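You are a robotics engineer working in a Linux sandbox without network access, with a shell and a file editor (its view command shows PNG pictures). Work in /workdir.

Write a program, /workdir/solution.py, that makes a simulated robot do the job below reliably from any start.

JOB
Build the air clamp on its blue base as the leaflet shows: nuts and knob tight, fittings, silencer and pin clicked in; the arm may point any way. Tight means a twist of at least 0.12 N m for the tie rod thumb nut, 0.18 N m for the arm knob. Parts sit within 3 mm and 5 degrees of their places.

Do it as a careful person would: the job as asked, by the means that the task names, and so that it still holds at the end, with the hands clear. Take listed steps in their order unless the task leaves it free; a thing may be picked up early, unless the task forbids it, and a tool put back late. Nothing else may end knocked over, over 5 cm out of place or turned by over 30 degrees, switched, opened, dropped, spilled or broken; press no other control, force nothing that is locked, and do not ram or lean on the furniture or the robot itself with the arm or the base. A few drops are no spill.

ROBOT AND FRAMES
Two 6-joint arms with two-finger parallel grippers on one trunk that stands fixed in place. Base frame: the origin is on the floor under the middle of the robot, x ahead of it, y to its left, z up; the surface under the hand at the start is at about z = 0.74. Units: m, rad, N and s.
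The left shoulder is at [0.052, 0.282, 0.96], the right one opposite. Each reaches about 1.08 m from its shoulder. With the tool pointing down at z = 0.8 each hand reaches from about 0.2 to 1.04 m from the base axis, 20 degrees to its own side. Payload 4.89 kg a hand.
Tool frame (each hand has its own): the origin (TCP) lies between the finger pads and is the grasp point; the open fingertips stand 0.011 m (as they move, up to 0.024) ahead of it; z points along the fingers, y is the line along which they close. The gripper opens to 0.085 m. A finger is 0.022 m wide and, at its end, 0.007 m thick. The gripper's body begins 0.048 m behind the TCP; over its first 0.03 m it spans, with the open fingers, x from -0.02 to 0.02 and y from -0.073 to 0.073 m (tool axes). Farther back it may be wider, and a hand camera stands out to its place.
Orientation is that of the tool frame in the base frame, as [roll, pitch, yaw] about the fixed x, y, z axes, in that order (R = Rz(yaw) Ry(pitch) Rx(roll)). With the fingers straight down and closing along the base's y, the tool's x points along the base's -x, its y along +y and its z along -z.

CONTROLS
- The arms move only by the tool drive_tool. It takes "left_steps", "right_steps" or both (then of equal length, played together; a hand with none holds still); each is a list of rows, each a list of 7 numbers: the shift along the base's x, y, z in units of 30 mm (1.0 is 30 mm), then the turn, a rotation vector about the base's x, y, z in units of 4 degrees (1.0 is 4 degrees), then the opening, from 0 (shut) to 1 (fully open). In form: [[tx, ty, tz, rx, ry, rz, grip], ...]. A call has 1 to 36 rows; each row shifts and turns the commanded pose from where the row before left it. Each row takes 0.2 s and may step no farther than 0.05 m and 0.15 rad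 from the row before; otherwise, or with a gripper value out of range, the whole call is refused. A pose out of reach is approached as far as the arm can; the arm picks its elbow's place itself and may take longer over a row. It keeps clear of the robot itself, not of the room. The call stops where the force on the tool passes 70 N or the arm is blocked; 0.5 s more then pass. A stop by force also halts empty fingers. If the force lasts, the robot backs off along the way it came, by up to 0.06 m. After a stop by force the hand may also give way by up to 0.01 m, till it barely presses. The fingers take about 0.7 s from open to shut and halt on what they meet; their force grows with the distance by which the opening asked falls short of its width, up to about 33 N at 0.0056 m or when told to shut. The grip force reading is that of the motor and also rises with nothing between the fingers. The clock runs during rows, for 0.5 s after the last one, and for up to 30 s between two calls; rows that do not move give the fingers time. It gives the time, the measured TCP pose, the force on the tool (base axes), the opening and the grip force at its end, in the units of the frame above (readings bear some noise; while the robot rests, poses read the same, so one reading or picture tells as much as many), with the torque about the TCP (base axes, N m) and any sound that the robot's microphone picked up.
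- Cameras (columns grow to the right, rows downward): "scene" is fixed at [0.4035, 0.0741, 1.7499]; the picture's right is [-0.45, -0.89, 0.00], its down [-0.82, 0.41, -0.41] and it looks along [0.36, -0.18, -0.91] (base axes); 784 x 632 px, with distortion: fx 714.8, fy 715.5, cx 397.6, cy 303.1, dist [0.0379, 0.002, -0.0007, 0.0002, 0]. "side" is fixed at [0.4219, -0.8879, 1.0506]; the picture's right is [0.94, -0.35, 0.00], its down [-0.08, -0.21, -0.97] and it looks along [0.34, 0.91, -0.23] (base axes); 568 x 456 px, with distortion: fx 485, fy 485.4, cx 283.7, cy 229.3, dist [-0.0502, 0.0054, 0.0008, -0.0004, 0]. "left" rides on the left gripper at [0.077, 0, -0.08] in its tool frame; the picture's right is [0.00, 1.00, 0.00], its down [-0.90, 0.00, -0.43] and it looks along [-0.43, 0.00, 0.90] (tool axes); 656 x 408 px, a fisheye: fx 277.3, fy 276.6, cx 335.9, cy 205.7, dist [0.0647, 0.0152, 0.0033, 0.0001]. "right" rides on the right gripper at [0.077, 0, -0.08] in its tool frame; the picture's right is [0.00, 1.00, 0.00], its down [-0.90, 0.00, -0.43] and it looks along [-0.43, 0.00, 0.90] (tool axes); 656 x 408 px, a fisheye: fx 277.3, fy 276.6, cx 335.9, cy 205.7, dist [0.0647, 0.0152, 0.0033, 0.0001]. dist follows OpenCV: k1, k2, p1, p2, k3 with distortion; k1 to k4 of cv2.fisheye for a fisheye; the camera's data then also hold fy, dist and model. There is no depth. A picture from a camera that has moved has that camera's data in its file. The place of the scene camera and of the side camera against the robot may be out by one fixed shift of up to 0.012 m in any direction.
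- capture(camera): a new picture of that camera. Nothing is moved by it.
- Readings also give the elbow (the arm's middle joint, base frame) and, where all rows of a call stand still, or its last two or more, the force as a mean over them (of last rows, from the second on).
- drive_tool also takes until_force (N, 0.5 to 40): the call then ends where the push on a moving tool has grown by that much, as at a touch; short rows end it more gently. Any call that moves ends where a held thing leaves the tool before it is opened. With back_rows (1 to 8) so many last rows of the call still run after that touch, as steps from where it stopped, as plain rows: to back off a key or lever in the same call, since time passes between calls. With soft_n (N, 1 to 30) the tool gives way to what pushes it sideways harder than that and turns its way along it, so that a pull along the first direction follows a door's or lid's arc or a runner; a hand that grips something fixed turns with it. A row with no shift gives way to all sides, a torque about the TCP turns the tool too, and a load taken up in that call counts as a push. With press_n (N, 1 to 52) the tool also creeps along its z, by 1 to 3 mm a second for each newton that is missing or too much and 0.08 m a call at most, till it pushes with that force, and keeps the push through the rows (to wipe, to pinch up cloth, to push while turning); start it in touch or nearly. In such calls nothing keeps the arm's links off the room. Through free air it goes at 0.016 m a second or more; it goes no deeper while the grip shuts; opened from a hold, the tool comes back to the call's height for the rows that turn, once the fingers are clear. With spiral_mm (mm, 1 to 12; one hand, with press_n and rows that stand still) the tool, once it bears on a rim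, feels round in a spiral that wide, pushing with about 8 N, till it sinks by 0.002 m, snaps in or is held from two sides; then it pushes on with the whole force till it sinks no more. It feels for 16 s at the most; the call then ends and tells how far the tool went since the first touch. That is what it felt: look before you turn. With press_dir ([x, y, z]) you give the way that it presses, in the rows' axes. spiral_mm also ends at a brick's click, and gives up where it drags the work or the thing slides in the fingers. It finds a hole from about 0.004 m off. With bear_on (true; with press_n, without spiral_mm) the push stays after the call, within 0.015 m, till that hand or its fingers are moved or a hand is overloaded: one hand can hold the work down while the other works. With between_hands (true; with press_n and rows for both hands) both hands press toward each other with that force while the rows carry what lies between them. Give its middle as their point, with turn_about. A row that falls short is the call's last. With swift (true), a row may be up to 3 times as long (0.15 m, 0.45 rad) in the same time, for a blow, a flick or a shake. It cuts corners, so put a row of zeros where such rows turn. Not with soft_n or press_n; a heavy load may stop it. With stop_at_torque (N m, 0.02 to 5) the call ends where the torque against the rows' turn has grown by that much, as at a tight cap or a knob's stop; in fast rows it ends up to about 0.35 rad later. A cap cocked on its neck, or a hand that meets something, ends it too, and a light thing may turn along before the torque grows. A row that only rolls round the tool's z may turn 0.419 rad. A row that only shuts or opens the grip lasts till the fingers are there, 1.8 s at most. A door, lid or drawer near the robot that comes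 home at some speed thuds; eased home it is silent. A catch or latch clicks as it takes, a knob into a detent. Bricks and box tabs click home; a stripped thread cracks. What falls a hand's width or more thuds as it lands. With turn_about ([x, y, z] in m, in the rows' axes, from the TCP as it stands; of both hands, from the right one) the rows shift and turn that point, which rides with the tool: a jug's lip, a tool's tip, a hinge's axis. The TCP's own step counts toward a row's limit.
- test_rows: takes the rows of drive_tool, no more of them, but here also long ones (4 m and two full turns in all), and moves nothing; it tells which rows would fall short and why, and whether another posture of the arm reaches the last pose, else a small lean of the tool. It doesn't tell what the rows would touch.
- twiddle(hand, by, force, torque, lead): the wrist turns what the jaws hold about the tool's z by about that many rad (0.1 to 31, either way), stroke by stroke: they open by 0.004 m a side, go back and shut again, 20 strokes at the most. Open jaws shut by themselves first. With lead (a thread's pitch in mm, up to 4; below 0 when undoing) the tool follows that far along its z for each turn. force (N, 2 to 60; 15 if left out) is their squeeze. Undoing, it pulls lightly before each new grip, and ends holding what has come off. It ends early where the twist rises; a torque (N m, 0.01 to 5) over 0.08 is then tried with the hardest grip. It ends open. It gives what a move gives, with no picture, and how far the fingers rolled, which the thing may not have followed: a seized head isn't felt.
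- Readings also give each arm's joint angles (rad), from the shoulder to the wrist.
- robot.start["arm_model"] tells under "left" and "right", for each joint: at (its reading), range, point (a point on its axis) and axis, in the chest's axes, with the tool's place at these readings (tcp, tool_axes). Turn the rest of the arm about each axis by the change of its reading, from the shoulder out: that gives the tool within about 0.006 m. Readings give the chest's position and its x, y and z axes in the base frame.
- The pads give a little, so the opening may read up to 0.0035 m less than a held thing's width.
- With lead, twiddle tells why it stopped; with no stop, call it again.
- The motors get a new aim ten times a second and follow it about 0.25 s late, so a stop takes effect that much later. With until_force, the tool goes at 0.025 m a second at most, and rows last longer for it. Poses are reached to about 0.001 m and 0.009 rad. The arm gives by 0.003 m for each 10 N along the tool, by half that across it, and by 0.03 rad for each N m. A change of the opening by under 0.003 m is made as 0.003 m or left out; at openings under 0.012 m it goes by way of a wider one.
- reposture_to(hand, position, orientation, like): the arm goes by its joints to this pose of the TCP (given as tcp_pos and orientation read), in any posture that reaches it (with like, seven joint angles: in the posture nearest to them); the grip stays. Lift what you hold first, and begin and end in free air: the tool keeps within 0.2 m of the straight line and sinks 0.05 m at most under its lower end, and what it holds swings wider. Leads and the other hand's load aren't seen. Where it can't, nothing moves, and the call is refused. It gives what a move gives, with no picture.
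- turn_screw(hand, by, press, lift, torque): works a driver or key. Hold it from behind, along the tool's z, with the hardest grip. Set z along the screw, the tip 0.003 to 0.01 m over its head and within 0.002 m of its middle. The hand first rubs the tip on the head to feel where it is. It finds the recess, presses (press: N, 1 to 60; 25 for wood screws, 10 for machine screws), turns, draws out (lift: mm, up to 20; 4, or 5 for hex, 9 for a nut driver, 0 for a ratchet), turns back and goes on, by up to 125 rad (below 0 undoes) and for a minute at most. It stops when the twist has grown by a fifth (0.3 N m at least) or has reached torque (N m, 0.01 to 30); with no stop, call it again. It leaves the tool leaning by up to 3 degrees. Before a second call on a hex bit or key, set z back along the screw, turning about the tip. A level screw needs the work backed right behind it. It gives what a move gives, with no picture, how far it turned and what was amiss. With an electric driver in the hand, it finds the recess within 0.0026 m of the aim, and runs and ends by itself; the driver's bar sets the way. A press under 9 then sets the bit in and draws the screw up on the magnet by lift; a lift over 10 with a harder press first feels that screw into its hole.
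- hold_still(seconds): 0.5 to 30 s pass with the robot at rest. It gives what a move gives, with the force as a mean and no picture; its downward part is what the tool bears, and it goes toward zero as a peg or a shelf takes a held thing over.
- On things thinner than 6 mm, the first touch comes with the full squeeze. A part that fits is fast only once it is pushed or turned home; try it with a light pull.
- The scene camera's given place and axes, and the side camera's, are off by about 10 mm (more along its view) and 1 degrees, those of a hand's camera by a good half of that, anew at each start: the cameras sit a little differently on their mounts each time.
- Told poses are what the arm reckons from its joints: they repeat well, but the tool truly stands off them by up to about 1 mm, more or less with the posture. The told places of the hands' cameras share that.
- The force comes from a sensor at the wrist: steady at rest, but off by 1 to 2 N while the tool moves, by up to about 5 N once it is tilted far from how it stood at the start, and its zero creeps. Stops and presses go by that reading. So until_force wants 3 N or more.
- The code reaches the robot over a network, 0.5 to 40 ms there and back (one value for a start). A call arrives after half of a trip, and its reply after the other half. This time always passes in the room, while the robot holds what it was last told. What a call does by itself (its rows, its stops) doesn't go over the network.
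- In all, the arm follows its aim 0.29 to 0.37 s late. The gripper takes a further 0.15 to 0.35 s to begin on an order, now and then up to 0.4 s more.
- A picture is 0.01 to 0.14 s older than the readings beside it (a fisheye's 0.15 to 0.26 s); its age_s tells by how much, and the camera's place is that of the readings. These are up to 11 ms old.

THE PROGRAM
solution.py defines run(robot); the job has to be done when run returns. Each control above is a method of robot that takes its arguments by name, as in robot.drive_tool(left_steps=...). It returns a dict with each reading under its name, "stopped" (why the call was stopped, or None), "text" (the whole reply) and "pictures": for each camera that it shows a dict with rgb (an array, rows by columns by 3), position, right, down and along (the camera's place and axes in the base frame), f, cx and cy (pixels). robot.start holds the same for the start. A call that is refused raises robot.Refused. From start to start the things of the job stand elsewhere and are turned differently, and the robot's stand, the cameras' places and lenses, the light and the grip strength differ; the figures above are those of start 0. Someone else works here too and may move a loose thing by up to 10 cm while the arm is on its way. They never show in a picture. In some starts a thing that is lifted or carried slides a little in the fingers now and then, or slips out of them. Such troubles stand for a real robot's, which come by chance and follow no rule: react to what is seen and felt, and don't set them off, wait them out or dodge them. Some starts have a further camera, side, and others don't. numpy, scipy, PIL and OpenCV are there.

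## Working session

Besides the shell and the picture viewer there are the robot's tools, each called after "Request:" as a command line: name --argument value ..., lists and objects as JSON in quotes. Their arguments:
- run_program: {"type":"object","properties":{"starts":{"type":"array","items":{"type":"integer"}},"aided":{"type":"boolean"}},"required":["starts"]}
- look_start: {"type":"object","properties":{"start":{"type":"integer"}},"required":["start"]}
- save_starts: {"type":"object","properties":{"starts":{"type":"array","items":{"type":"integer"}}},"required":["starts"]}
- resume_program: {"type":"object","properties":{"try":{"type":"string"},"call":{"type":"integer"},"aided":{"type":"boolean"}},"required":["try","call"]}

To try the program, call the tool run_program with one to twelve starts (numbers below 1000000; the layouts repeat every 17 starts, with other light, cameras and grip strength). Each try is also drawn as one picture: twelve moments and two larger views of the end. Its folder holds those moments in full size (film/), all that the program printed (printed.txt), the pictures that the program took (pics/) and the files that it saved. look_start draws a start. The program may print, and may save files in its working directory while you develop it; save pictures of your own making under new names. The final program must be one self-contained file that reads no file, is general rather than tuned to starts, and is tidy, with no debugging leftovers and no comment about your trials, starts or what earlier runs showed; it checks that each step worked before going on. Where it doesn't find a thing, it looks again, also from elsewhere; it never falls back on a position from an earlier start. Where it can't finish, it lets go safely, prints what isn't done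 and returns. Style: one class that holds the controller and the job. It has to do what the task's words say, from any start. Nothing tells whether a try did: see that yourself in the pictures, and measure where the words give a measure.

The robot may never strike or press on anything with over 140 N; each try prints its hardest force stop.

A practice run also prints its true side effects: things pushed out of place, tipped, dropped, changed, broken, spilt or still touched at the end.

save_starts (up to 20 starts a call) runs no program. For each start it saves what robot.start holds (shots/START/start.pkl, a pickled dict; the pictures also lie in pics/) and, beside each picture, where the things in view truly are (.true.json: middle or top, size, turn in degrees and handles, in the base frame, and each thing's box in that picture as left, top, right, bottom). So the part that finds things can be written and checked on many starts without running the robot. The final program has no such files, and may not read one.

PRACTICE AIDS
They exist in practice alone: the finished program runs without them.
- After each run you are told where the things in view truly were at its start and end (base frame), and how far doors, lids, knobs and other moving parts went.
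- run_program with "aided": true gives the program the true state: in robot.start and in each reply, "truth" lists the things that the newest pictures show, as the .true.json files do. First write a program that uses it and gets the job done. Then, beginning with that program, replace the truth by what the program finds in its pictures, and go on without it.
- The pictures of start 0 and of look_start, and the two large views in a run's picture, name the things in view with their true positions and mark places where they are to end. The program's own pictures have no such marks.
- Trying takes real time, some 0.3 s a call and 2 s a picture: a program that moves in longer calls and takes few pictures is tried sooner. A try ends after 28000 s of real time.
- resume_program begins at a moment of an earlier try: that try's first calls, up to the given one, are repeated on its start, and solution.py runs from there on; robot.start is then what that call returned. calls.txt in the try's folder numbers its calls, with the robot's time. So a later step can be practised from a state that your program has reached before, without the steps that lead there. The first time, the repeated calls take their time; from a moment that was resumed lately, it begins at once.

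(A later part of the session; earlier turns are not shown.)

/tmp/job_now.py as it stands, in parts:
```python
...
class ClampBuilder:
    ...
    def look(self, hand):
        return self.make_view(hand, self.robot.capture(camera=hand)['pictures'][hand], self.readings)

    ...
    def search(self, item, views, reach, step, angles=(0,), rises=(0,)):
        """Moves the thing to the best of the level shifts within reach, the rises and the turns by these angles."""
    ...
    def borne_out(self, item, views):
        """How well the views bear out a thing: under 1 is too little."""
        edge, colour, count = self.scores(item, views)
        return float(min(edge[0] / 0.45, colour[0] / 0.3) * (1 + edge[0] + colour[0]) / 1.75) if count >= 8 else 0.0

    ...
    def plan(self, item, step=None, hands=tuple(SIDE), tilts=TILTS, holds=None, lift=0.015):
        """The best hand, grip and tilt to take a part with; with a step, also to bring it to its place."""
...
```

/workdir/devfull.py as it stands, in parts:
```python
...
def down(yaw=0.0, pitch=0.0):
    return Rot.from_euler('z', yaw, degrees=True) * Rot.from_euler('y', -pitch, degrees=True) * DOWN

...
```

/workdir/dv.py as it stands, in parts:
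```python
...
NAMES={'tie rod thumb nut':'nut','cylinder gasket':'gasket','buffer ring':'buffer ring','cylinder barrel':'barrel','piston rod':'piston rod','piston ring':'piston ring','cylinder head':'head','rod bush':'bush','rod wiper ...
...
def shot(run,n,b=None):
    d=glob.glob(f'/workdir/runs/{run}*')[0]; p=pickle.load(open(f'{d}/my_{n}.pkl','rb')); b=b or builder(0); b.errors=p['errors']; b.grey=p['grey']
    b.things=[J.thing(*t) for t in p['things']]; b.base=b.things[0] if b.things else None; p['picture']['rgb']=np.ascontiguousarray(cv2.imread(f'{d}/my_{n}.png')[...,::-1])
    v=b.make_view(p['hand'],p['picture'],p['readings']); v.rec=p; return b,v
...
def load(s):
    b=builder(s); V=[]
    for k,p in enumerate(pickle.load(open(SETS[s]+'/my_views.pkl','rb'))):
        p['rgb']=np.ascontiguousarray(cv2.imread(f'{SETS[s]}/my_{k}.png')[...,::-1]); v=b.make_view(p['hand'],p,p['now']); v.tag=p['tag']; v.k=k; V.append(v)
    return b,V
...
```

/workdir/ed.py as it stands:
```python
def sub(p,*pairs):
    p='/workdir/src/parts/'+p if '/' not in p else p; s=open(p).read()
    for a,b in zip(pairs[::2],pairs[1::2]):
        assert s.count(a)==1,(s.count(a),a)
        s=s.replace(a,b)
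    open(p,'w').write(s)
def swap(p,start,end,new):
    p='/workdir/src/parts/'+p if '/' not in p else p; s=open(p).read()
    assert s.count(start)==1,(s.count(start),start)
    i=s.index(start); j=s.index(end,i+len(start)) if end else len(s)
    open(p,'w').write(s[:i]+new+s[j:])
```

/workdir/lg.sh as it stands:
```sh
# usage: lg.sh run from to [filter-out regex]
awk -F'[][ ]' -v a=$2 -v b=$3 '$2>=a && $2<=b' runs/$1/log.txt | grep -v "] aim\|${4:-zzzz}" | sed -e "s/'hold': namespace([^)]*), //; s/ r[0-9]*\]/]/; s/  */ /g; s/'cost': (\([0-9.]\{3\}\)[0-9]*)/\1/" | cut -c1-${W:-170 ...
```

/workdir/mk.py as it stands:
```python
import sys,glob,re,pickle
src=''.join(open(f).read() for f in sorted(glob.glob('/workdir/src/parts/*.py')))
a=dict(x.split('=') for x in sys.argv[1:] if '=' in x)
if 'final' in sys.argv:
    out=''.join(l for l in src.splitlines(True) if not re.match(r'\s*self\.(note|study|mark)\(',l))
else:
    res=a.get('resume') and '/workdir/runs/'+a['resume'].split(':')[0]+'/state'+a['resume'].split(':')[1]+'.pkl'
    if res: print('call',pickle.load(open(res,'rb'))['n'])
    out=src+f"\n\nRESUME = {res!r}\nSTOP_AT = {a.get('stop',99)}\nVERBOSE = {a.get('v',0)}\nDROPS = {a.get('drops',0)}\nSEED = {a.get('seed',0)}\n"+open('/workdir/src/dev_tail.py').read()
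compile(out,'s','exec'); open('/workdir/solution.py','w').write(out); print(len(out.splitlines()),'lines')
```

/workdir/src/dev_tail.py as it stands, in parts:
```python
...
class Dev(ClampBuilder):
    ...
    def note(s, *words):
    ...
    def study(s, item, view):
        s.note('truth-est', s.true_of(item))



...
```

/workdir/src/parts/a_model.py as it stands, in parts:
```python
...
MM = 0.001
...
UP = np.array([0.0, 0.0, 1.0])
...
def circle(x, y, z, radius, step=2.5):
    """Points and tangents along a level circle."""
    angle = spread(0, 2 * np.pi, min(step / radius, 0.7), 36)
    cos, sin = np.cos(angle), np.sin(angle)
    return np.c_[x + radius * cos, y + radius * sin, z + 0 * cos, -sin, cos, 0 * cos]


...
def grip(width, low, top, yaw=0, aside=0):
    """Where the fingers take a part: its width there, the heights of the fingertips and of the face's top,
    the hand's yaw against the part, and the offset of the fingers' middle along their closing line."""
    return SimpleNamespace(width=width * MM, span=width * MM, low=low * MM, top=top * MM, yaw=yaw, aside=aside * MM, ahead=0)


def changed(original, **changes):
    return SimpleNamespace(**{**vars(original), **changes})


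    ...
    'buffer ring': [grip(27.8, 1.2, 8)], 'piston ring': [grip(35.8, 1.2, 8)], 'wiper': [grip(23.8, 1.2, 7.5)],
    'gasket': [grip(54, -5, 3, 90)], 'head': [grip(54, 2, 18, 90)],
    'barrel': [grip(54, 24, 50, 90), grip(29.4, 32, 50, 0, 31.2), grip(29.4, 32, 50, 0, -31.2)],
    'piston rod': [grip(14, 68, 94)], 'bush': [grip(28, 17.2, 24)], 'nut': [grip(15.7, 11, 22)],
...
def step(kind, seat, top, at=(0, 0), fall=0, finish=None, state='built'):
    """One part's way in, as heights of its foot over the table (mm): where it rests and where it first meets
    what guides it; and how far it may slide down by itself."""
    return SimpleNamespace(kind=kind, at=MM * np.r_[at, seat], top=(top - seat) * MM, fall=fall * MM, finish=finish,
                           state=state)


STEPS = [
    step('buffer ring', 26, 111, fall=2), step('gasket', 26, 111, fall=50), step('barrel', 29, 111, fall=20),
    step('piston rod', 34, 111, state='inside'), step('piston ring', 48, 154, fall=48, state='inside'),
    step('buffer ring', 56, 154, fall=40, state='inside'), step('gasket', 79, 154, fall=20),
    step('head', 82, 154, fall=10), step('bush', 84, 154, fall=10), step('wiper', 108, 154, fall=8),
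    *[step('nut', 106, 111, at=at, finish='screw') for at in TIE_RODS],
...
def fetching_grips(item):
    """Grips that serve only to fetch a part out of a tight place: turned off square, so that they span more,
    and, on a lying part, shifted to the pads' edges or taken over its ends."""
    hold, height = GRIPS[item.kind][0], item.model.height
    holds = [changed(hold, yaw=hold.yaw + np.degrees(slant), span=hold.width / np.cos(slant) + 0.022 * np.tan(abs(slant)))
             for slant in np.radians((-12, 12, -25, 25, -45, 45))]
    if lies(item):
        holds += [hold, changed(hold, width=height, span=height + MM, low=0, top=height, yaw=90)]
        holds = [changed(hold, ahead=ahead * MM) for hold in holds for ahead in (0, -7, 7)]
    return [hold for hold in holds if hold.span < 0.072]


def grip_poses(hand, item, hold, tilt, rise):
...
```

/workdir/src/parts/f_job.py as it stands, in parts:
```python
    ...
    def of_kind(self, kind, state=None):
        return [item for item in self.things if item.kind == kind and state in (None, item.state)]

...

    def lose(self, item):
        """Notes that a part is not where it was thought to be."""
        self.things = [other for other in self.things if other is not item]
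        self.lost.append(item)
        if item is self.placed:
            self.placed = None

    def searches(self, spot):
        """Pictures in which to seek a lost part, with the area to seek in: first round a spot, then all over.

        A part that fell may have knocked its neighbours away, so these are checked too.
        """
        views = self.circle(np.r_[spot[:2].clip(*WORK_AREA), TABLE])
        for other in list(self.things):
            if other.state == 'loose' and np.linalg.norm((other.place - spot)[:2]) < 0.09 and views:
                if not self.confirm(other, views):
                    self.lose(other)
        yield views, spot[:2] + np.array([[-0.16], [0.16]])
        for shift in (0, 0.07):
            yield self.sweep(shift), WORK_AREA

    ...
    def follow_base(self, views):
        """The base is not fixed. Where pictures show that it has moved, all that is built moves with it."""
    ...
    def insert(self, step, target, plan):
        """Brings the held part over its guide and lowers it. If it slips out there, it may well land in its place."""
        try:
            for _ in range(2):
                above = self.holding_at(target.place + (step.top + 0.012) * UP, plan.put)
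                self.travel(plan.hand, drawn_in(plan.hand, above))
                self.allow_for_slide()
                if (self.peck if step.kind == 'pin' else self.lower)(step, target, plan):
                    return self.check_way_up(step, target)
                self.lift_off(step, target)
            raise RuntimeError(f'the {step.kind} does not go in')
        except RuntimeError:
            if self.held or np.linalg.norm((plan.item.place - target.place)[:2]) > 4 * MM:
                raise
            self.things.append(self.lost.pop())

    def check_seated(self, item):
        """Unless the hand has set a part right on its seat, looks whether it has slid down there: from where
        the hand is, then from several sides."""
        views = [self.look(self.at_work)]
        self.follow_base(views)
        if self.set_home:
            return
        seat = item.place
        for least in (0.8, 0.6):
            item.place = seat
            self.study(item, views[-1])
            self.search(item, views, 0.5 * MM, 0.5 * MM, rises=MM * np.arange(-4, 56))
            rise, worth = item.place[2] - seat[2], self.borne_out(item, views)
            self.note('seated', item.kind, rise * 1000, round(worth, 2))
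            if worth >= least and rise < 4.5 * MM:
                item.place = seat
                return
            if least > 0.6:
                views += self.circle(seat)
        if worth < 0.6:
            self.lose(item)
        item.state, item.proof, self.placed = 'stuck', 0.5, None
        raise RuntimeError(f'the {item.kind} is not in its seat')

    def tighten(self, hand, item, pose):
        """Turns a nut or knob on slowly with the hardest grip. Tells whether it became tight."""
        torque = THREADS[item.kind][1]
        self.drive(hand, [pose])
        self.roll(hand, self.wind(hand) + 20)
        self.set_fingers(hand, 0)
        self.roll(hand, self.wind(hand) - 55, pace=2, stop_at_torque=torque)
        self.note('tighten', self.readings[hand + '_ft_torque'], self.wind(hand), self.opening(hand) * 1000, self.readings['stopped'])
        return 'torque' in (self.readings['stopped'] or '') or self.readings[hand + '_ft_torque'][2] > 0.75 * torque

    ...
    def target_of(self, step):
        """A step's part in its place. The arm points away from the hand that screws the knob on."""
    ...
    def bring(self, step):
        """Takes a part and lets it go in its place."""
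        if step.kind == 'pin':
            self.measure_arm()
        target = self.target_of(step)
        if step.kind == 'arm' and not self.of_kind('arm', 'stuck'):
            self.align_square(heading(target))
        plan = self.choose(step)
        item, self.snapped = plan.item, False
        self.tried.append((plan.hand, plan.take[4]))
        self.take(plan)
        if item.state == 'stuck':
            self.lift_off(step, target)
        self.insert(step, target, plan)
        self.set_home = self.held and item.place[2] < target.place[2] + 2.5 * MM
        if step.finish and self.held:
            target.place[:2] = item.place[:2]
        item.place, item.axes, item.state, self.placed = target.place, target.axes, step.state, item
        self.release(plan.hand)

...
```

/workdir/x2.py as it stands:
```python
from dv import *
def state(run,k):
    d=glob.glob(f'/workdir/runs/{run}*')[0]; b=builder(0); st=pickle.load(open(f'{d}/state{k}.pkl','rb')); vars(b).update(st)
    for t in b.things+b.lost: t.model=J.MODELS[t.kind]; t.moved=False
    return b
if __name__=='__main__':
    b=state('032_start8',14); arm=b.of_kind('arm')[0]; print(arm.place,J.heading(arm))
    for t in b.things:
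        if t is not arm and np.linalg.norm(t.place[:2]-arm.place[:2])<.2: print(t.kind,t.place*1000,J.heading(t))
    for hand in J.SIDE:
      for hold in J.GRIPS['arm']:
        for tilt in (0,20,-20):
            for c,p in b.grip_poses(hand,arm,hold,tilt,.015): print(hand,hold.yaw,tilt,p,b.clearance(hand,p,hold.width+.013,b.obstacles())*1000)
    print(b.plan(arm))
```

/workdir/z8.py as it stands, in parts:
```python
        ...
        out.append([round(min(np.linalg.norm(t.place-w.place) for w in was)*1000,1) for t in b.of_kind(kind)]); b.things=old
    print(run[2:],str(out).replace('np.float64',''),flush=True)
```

View /workdir/v/a.png

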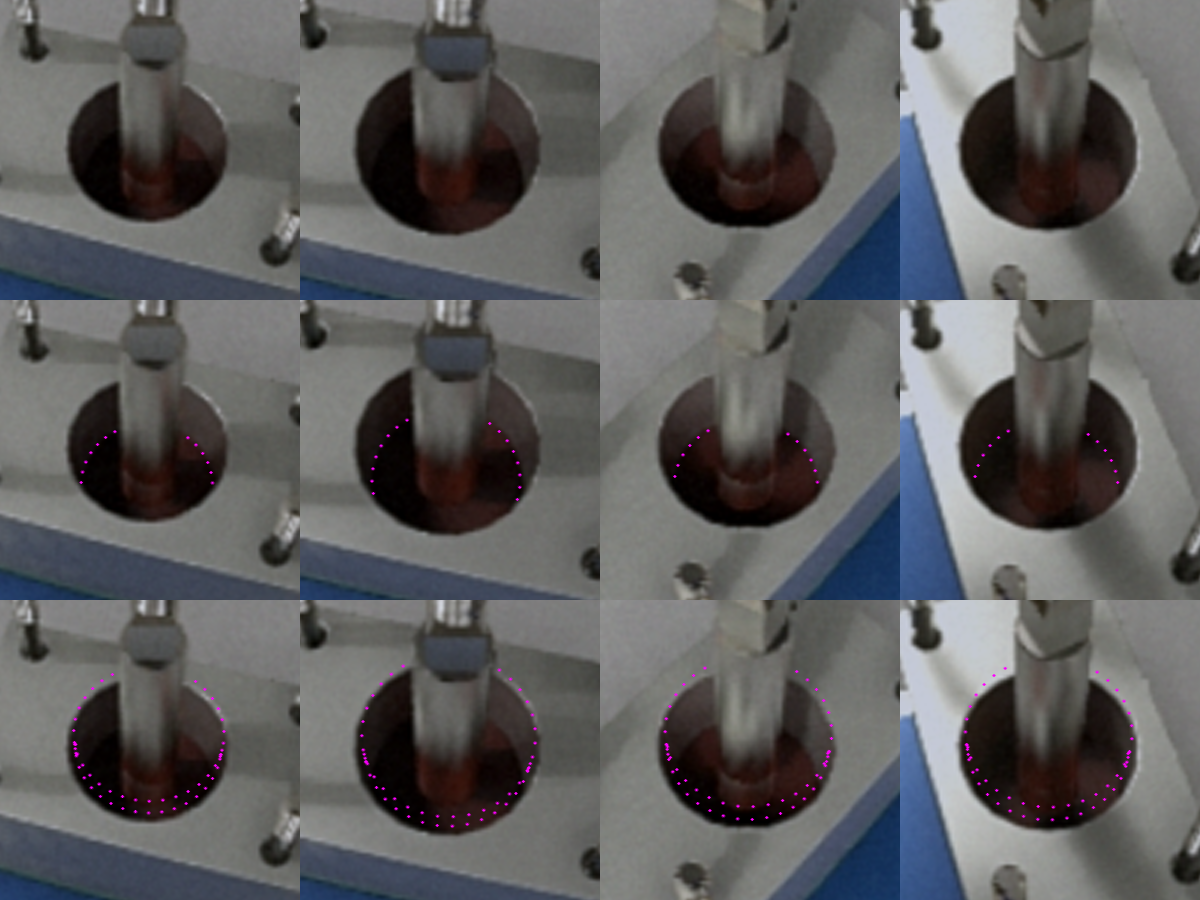

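```bash
cd /workdir; python - <<'E'
import glob,re,collections
nat=collections.Counter(); out=collections.defaultdict(list); runs=0
for d in sorted(glob.glob('runs/03[3-9]_start*')+glob.glob('runs/04*_start*')):
    try: L=open(d+'/log.txt').read().splitlines()
    except: continue
    runs+=1
    for i,l in enumerate(L):
        m=re.search(r'TROUBLE the (.*) slipped',l)
        if m:
            forced=any('FORCED' in x for x in L[max(0,i-6):i]); 
            if not forced: nat[m[1]]+=1
            f=next((x for x in L[i:i+14] if 'fallen '+m[1] in x),''); t=re.search(r'\]\), (\d+)\)',f); lost=next((x for x in L[i-1:i] if 'LOST' in x),''); z=re.search(r'\[([-\d. ]+)\]',lost.split('LOST')[-1])
            out[m[1]].append(('' if forced else '*')+(t[1] if t else '?')+('@%d'%((float(z[1].split()[2])-.74)*100) if z else ''))
print(runs,sum(nat.values()),nat)
for k,v in out.items(): print(k,' '.join(v))
E
```

```text
58 22 Counter({'nut': 12, 'gasket': 3, 'silencer': 2, 'head': 1, 'barrel': 1, 'knob': 1, 'pin': 1, 'bush': 1})
nut *86@14 *0@1 *0@19 *90@17 *0@14 *0@8 *90@5 0@10 85@12 0@8 85@14 *92@2 *91@1 93@9 90@19 90@7 ?@14 *94@13 0@10 *0@2 90@16 0@11 0@12 0@16 0@4 *0@16 90@19
head *0@13 0@16 0@16 0@19 0@16 0@16 0@16 7@16
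barrel *0@13 0@14 0@14 0@14 0@14 2@13 0@14 0@14
knob *0@11 0@11 0@11 0@11 0@4 0@11 0@16
pin *89@12 87@19 82@14 0@16 81@2 81@19
piston ring 0@11 0@13 0@13 15@6 0@6
buffer ring 0@14 0@11 0@15 0@14 0@12 0@14 0@14 0@13 0@14 0@13 0@4 0@2 0@14 0@7 0@9 0@14
gasket 18@12 16@17 1@13 *15@12 14@17 *13@6 *0@15 2@12
wiper 0@15 0@16 0@11 0@13 0@16 0@16
silencer *90@10 1@11 1@10 90@11 *90@11 90@11 91@8 90@8 ?@10
fitting 90@8 79@8 102@11 90@8 92@3 90@11 ?@8 90@8
arm 0@9 0@9 0@16 0@9 0@11
bush 5@16 180@13 0@10 0@5 *0@1 0@14
piston rod 0@14 0@14 0@14
```

```bash
cd /workdir; W=200 ./lg.sh 040_start47 700 800 "route\|truth-est\|slide\|press" | head -30; echo;  W=200 ./lg.sh 040_start42 795 835 "route\|truth-est\|press"; grep -h "pin" runs/040_start51/log.txt | cut -c1-160
```

```text
[702 1576s] gripped pin 15.70 16.00
[704 1578s] FORCED DROP pin 6 19
[708 1582s] LOST pin [ 0.897 -0.13 0.763] []
[708 1582s] TROUBLE the pin slipped out of the fingers
[716 1597s] fallen pin [((1.25), ([ 900., -131., 749.]), 81)]
[722 1622s] fallen pin [((1.3), ([ 900., -131., 749.]), 81)]
[728 1643s] arm 2.28 -102.26 [ 0.319 0.758 128. ]
[728 1643s] plan pin [ 0.911 -0.161 0.744] 10.44 right take [ 0.9 -0.13 0.769 110.706 0. ] put None 0 aside 0.00
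[730 1647s] confirm pin 0.78 [-1.016 -0.215 -0. ] -71.53
[733 1652s] gripped pin 15.70 16.00
[735 1653s] set down pin [ 0.794 -0.1 0.769 164.957 0. ] [-0.954 0.256 0.158] 0
[739 1664s] plan pin [ 0.826 -0.108 0.744] 2.90 right take [ 0.787 -0.098 0.768 -15.043 22. ] put None 0 aside 0.00
[742 1674s] confirm pin 1.39 [ 0.396 -2.472 -0. ] 162.21
[745 1678s] gripped pin 15.70 16.00
[747 1680s] set down pin [ 0.804 -0.115 0.785 -60.043 -59. ] [0. 0. 1.] 0
[751 1691s] plan pin [ 0.795 -0.1 0.74 ] 0.41 right take [ 0.795 -0.1 0.791 14.957 0. ] put [ 0.851 -0.019 0.909 14.957 0. ] 0 aside 0.00
[753 1697s] confirm pin 0.00 [ 3. -3. 0.] -60.04
[754 1697s] LOST pin [ 0.795 -0.1 0.74 ] []
[754 1697s] TROUBLE the pin is not where it was
[762 1711s] fallen pin [((0.92), ([760., -43., 748.]), 86), ((0.36), ([759., -47., 773.]), 0)]
[768 1736s] fallen pin [((0.94), ([760., -43., 748.]), 86)]
[774 1755s] follow head 3 [ 0.76 0.342 -0. ] 0.18 2.13
[780 1770s] arm 2.18 -102.40 [ 0.507 0.84 128. ]
[780 1770s] plan pin [ 0.744 -0.014 0.745] 4.94 right take [ 0.766 -0.053 0.766 119.609 34. ] put None 0 aside 0.00
[782 1774s] confirm pin 0.78 [ 2.078 -0.085 0. ] 115.97
[785 1780s] gripped pin 15.70 16.00
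[787 1781s] set down pin [ 0.715 0.018 0.786 104.957 -52. ] [0. 0. 1.] 0
[791 1793s] plan pin [0.72 0. 0.74] 0.68 right take [ 0.718 -0.001 0.792 29.957 5. ] put [ 0.85 -0.02 0.91 29.957 5. ] 0 aside 0.00
[793 1799s] confirm pin 1.21 [-2.354 3.349 -0. ] 104.96
[796 1804s] gripped pin 15.70 16.00

[797 1822s] follow head 4 [ 0.269 -0.464 -0. ] 0.18 2.03
[797 1822s] === STEP 18 fitting MB 342
[797 1822s] plan fitting [ 0.724 -0.21 0.761] 1.77 right take [ 0.72 -0.21 0.799 -0. 14. ] put [ 0.809 0.006 0.796 -0.004 14. ] 0 aside 0.00
[799 1831s] confirm fitting 1.37 [-0.937 -0.152 0. ] -0.00
[802 1836s] gripped fitting 14.90 15.00
[803 1836s] slide fitting 0.36 1.21
[804 1838s] FORCED DROP fitting 13 16
[808 1844s] LOST fitting [0.813 0.006 0.79 ] []
[813 1853s] LOST fitting [0.813 0.006 0.758] []
[813 1853s] TROUBLE the fitting is not in its hole
[821 1870s] confirm pin 2.08 [-0.237 0.156 -0. ] -0.00
[821 1870s] fallen fitting [((1.37), ([803., -19., 769.]), 2)]
[821 1870s] plan fitting [ 0.804 -0.02 0.749] 2.28 right take [ 0.801 -0.022 0.788 44.992 18. ] put [ 0.81 0.005 0.796 14.996 18. ] 0 aside 0.00
[823 1896s] confirm fitting 1.87 [ 0.014 -0.059 0. ] 0.04
[826 1901s] gripped fitting 14.90 15.00
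[827 1901s] slide fitting -0.38 1.50
[830 1905s] slide fitting -0.19 1.23
[832 1908s] touch fitting [ 0.028 -0.04 -0.526] [0.0, 0.7, 1.0] 0
[68 130s r205] find pin [1.96, 0.44, 0.17, 0.04, -0.06]
[778 1706s r2623] === STEP 19 pin MB 344
[784 1718s r2636] plan pin [ 0.968 -0.083  0.74 ] 4.39 right take [   0.965   -0.085    0.793 -150.001  -16.   ] put [  0.855  -0.004   0.911 -89.974 -16.   ] 0
[787 1732s r2647] confirm pin 0.49 [-0.06   0.021 -0.   ] -0.00
[788 1732s r2648] LOST pin [ 0.968 -0.083  0.74 ] []
[788 1732s r2648] TROUBLE the pin is not where it was
[797 1756s r2696] fallen pin [((1.12), ([968., -83., 773.]), 0)]
[803 1785s r2734] fallen pin [((1.15), ([968., -83., 773.]), 0)]
[809 1806s r2754] plan pin [ 0.968 -0.083  0.74 ] 5.48 right take [   0.965   -0.085    0.793 -150.     -16.   ] put [  0.855  -0.004   0.911 -89.974 -16.   ] 0
[812 1820s r2767] confirm pin 0.48 [ 0.106 -0.268 -0.   ] -0.00
[815 1825s r2770] gripped pin 15.60 16.00
[816 1825s r2772] slide pin 0 0.00
[819 1832s r2782] slide pin 0 0.16
[825 1847s r2805] top pin -0.12 right [ 0.862  0.004  0.924 30.026  5.   ]
```

```bash
cd /workdir; python - <<'E'
from ed import *
swap('f_job.py',"    def check_seated(self, item):","    def tighten(",'''    def rise_seen(self, item, seat, views):
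        """How well the views bear out a part on its guide, and at what height over its seat."""
        fits = []
        for rise in MM * np.arange(-3, 56, 1.5):
            item.place = seat + rise * UP
            fits.append((self.borne_out(item, views) * (1.3 if rise < 4 * MM else 1), rise))
        return max(fits)

    def check_seated(self, item):
        """Unless the hand has set a part right on its seat, looks whether it has slid down there: from where
        the hand is, then from several sides."""
        views = [self.look(self.at_work)]
        self.follow_base(views)
        if self.set_home:
            return
        seat = item.place
        for least in (1.0, 0.6):
            self.study(item, views[-1])
            worth, rise = self.rise_seen(item, seat, views)
            self.note('seated', item.kind, rise * 1000, round(worth, 2))
            item.place = seat + (rise >= 4 * MM) * rise * UP
            if worth >= least and rise < 4 * MM:
                return
            if least > 0.6:
                views += self.circle(seat)
        if worth < 0.6:
            self.lose(item)
        item.state, item.proof, self.placed = 'stuck', 0.5, None
        raise RuntimeError(f'the {item.kind} is not in its seat')

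''')
swap('f_job.py',"    def lose(self, item):","    def searches(",'''    def lose(self, item):
        """Notes that a part is not where it was thought to be. One that was stuck has likely slid down."""
        if item.state == 'stuck':
            return self.put_in_place(item, self.target_of(STEPS[self.done]))
        self.things = [other for other in self.things if other is not item]
        self.lost.append(item)
        if item is self.placed:
            self.placed = None

    def put_in_place(self, item, target):
        item.place, item.axes, item.state, self.placed = target.place, target.axes, target.state, item

''')
sub('f_job.py',"        item.place, item.axes, item.state, self.placed = target.place, target.axes, step.state, item\n","        self.put_in_place(item, target)\n",
"""            if self.held or np.linalg.norm((plan.item.place - target.place)[:2]) > 4 * MM:
                raise
""","""            if not self.lost or np.linalg.norm((plan.item.place - target.place)[:2]) > 4 * MM:
                raise
""","""        item, self.snapped = plan.item, False
""","""        item, self.snapped, self.set_home = plan.item, False, False
""")
sub('a_model.py',"""    'gasket': [grip(54, -5, 3, 90)], 'head': [grip(54, 2, 18, 90)],
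""","""    'gasket': [grip(54, -5, 3, 90), grip(29, -5, 3, 0, 31.4), grip(29, -5, 3, 0, -31.4)], 'head': [grip(54, 2, 18, 90)],
""","""    \"\"\"Grips that serve only to fetch a part out of a tight place: turned off square, so that they span more,
    and, on a lying part, shifted to the pads' edges or taken over its ends.\"\"\"""",
"""    \"\"\"Grips that serve only to fetch a part out of a tight place: turned off square, so that they span more;
    on a standing part, high up; on a lying part, shifted to the pads' edges or taken over its ends.\"\"\"""",
"""        holds = [changed(hold, ahead=ahead * MM) for hold in holds for ahead in (0, -7, 7)]
""","""        holds = [changed(hold, ahead=ahead * MM) for hold in holds for ahead in (0, -7, 7)]
    else:
        holds.append(changed(hold, low=max(hold.low, hold.top - 5 * MM)))
""")
E
cat > z12.py <<'E'
from dv import *
import re,os,collections
R=collections.defaultdict(list)
for d in sorted(glob.glob('runs/03[7-9]_start*')+glob.glob('runs/040_start*'))[int(sys.argv[1])::2]:
    run=os.path.basename(d); seen=set()
    for l in open(d+'/log.txt'):
        m=re.match(r'\[(\d+) .*?\] seated (.*) (-?[\d.]+) (-?[\d.]+)$',l)
        if m and os.path.exists(f'{d}/my_{m[1]}.pkl'):
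            b,v=shot(run,int(m[1])); k=v.rec['done']
            if k in seen: continue
            seen.add(k); it=min(b.of_kind(m[2]),key=lambda t:np.linalg.norm(t.place-b.base.place-J.STEPS[k].at)); seat=it.place
            if m[2] not in('piston ring','buffer ring','gasket','wiper','arm','bush') and k%3: continue
            T=[t for t in v.rec['truth'] or [] if NAMES.get(t['name'])==m[2]]; tr=min([(np.linalg.norm(np.r_[t['centre'][:2],t['foot_top_z'][0]]-seat),t['foot_top_z'][0]-seat[2]) for t in T],default=(0,0))[1]
            w,r=b.rise_seen(it,seat,[v]); R[k,m[2]].append(w)
            if r>.004 or w<1.3 or abs(tr)>.003: print(run,k,m[2],'old',m[3],m[4],'new',round(r*1000,1),round(w,2),'true',round(tr*1000),flush=True)
print({k:(len(v),round(min(v),1),round(float(np.median(v)),1)) for k,v in sorted(R.items())})
E
(python z12.py 0 > /tmp/b0a.txt 2>&1 &  python z12.py 1 > /tmp/b0b.txt 2>&1; wait); cat /tmp/b0a.txt /tmp/b0b.txt | sed 's/np.float64//g'
```

```text
037_start10 3 piston rod old -2.00 0.98 new -1.5 1.2 true 0
037_start10 14 arm old -1.00 1.51 new -1.5 1.97 true -5
037_start12 3 piston rod old 0.00 1.29 new 0.0 1.29 true 0
037_start12 14 arm old -4.00 2.01 new -3.0 2.56 true -5
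037_start17 14 arm old -1.00 2.22 new -3.0 2.85 true -5
037_start19 14 arm old -3.00 2.26 new -3.0 2.74 true -5
038_start11 14 arm old -4.00 2.09 new -3.0 2.47 true -5
038_start22 14 arm old -2.00 2.03 new -3.0 2.68 true -5
038_start24 14 arm old -2.00 1.73 new -3.0 2.09 true -5
038_start26 3 piston rod old 1.00 1.00 new 1.5 1.2 true 0
038_start26 14 arm old -4.00 1.78 new -3.0 2.21 true -5
038_start28 3 piston rod old 10.00 0.55 new 0.0 1.11 true 0
038_start30 3 piston rod old 11.00 0.67 new 33.0 0.99 true 0
{(0, 'buffer ring'): (10, 2.6, 4.0), (1, 'gasket'): (21, 3.8, 4.1), (3, 'piston rod'): (10, 1.0, 1.3), (4, 'piston ring'): (18, 2.8, 3.3), (5, 'buffer ring'): (18, 2.7, 3.7), (6, 'gasket'): (18, 3.4, 3.8), (8, 'bush'): (8, 2.5, 3.2), (9, 'wiper'): (8, 2.4, 2.9), (14, 'arm'): (8, 2.0, 2.5)}
037_start14 3 piston rod old 0.00 1.10 new -1.5 1.3 true 0
037_start14 14 arm old -4.00 2.20 new -3.0 2.83 true -5
037_start18 3 piston rod old 12.00 0.67 new 33.0 0.83 true 0
037_start18 14 arm old -4.00 2.29 new -3.0 2.34 true -5
037_start20 14 arm old -4.00 2.09 new -3.0 2.17 true -5
038_start23 14 arm old -2.00 2.20 new -3.0 2.82 true -5
038_start25 3 piston rod old -1.00 1.04 new -1.5 1.17 true 0
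038_start25 14 arm old -3.00 2.00 new -3.0 2.42 true -5
038_start27 3 piston rod old 3.00 1.03 new 33.0 1.08 true 0
038_start27 14 arm old -2.00 1.84 new -3.0 2.37 true -5
038_start29 3 piston rod old 0.00 1.19 new 0.0 1.26 true 0
038_start29 14 arm old -4.00 1.98 new -3.0 2.57 true -5
038_start31 14 arm old -4.00 2.21 new -3.0 2.5 true -5
039_start35 6 gasket old -2.00 1.57 new -1.5 1.11 true 0
{(0, 'buffer ring'): (9, 3.3, 3.4), (1, 'gasket'): (20, 2.9, 4.0), (3, 'piston rod'): (9, 0.8, 1.3), (4, 'piston ring'): (19, 2.6, 3.5), (5, 'buffer ring'): (18, 2.2, 3.7), (6, 'gasket'): (17, 1.1, 3.7), (8, 'bush'): (9, 2.8, 3.0), (9, 'wiper'): (9, 2.6, 3.1), (14, 'arm'): (8, 2.2, 2.5)}
```

```bash
cd /workdir; python - <<'E'
import glob,re,pickle,os,numpy as np
for d in sorted(glob.glob('runs/03[7-9]_start*')+glob.glob('runs/04*_start*')):
    L=open(d+'/log.txt').read().splitlines()
    for i,l in enumerate(L):
        m=re.match(r'\[(\d+) .*TROUBLE the (.*) is not where it was',l)
        if not m: continue
        n=int(m[1]); z=np.array(re.search(r'\[([-\d. ]+)\]',L[i-1].split('LOST')[-1])[1].split(),float)
        if any(m[2]+' slipped' in x for x in L[max(0,i-60):i]): continue
        N=sorted(int(f.split('_')[-1][:-4]) for f in glob.glob(d+'/my_*.pkl')); last=None
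        for k in [k for k in N if k<=n][::-1]:
            r=pickle.load(open(f'{d}/my_{k}.pkl','rb'))
            if any(np.linalg.norm(np.array(t['centre'][:2])-z[:2])<.006 for t in r['truth'] or []): last=k; break
        print(d[5:],m[2],n,'last seen in place',last,'pictures since',len([k for k in N if last and last<k<=n]))
E
```

```text
037_start10 barrel 99 last seen in place 96 pictures since 1
037_start11 buffer ring 105 last seen in place 104 pictures since 0
037_start11 buffer ring 116 last seen in place 115 pictures since 0
037_start11 buffer ring 133 last seen in place 132 pictures since 0
037_start11 buffer ring 150 last seen in place 149 pictures since 0
037_start11 buffer ring 167 last seen in place 166 pictures since 0
037_start11 buffer ring 184 last seen in place 183 pictures since 0
037_start11 buffer ring 201 last seen in place 200 pictures since 0
037_start12 wiper 216 last seen in place 213 pictures since 1
037_start17 pin 603 last seen in place None pictures since 0
038_start23 nut 329 last seen in place 326 pictures since 1
038_start25 nut 394 last seen in place 393 pictures since 0
038_start27 head 179 last seen in place 176 pictures since 1
038_start28 buffer ring 83 last seen in place None pictures since 0
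038_start30 piston rod 137 last seen in place 136 pictures since 0
039_start34 nut 251 last seen in place 248 pictures since 1
039_start36 nut 613 last seen in place None pictures since 0
039_start36 nut 669 last seen in place None pictures since 0
039_start36 nut 693 last seen in place None pictures since 0
039_start36 nut 716 last seen in place None pictures since 0
039_start36 nut 741 last seen in place None pictures since 0
039_start36 nut 766 last seen in place None pictures since 0
039_start36 nut 789 last seen in place None pictures since 0
039_start37 pin 781 last seen in place None pictures since 0
040_start42 barrel 103 last seen in place 102 pictures since 0
040_start51 pin 788 last seen in place None pictures since 0
040_start53 piston ring 204 last seen in place 203 pictures since 0
```

```bash
cd /workdir; sed -i "s/^DROP_W = .*/DROP_W = {'nut': 1.6, 'gasket': 4, 'buffer ring': 0.3, 'wiper': 0.3, 'piston ring': 0.3, 'barrel': 0.3}/" src/dev_tail.py; python fake.py "[9]" 036 | grep -v '!! reach' | tail -3; python mk.py drops=0.14 seed=2
```

```text
   13 set down nut [  0.804   0.191   0.767  59.974 -60.   ] [0. 0. 1.] 0
The air clamp is built.
9 calls 463 rows 3726 38 s
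1911 lines
```

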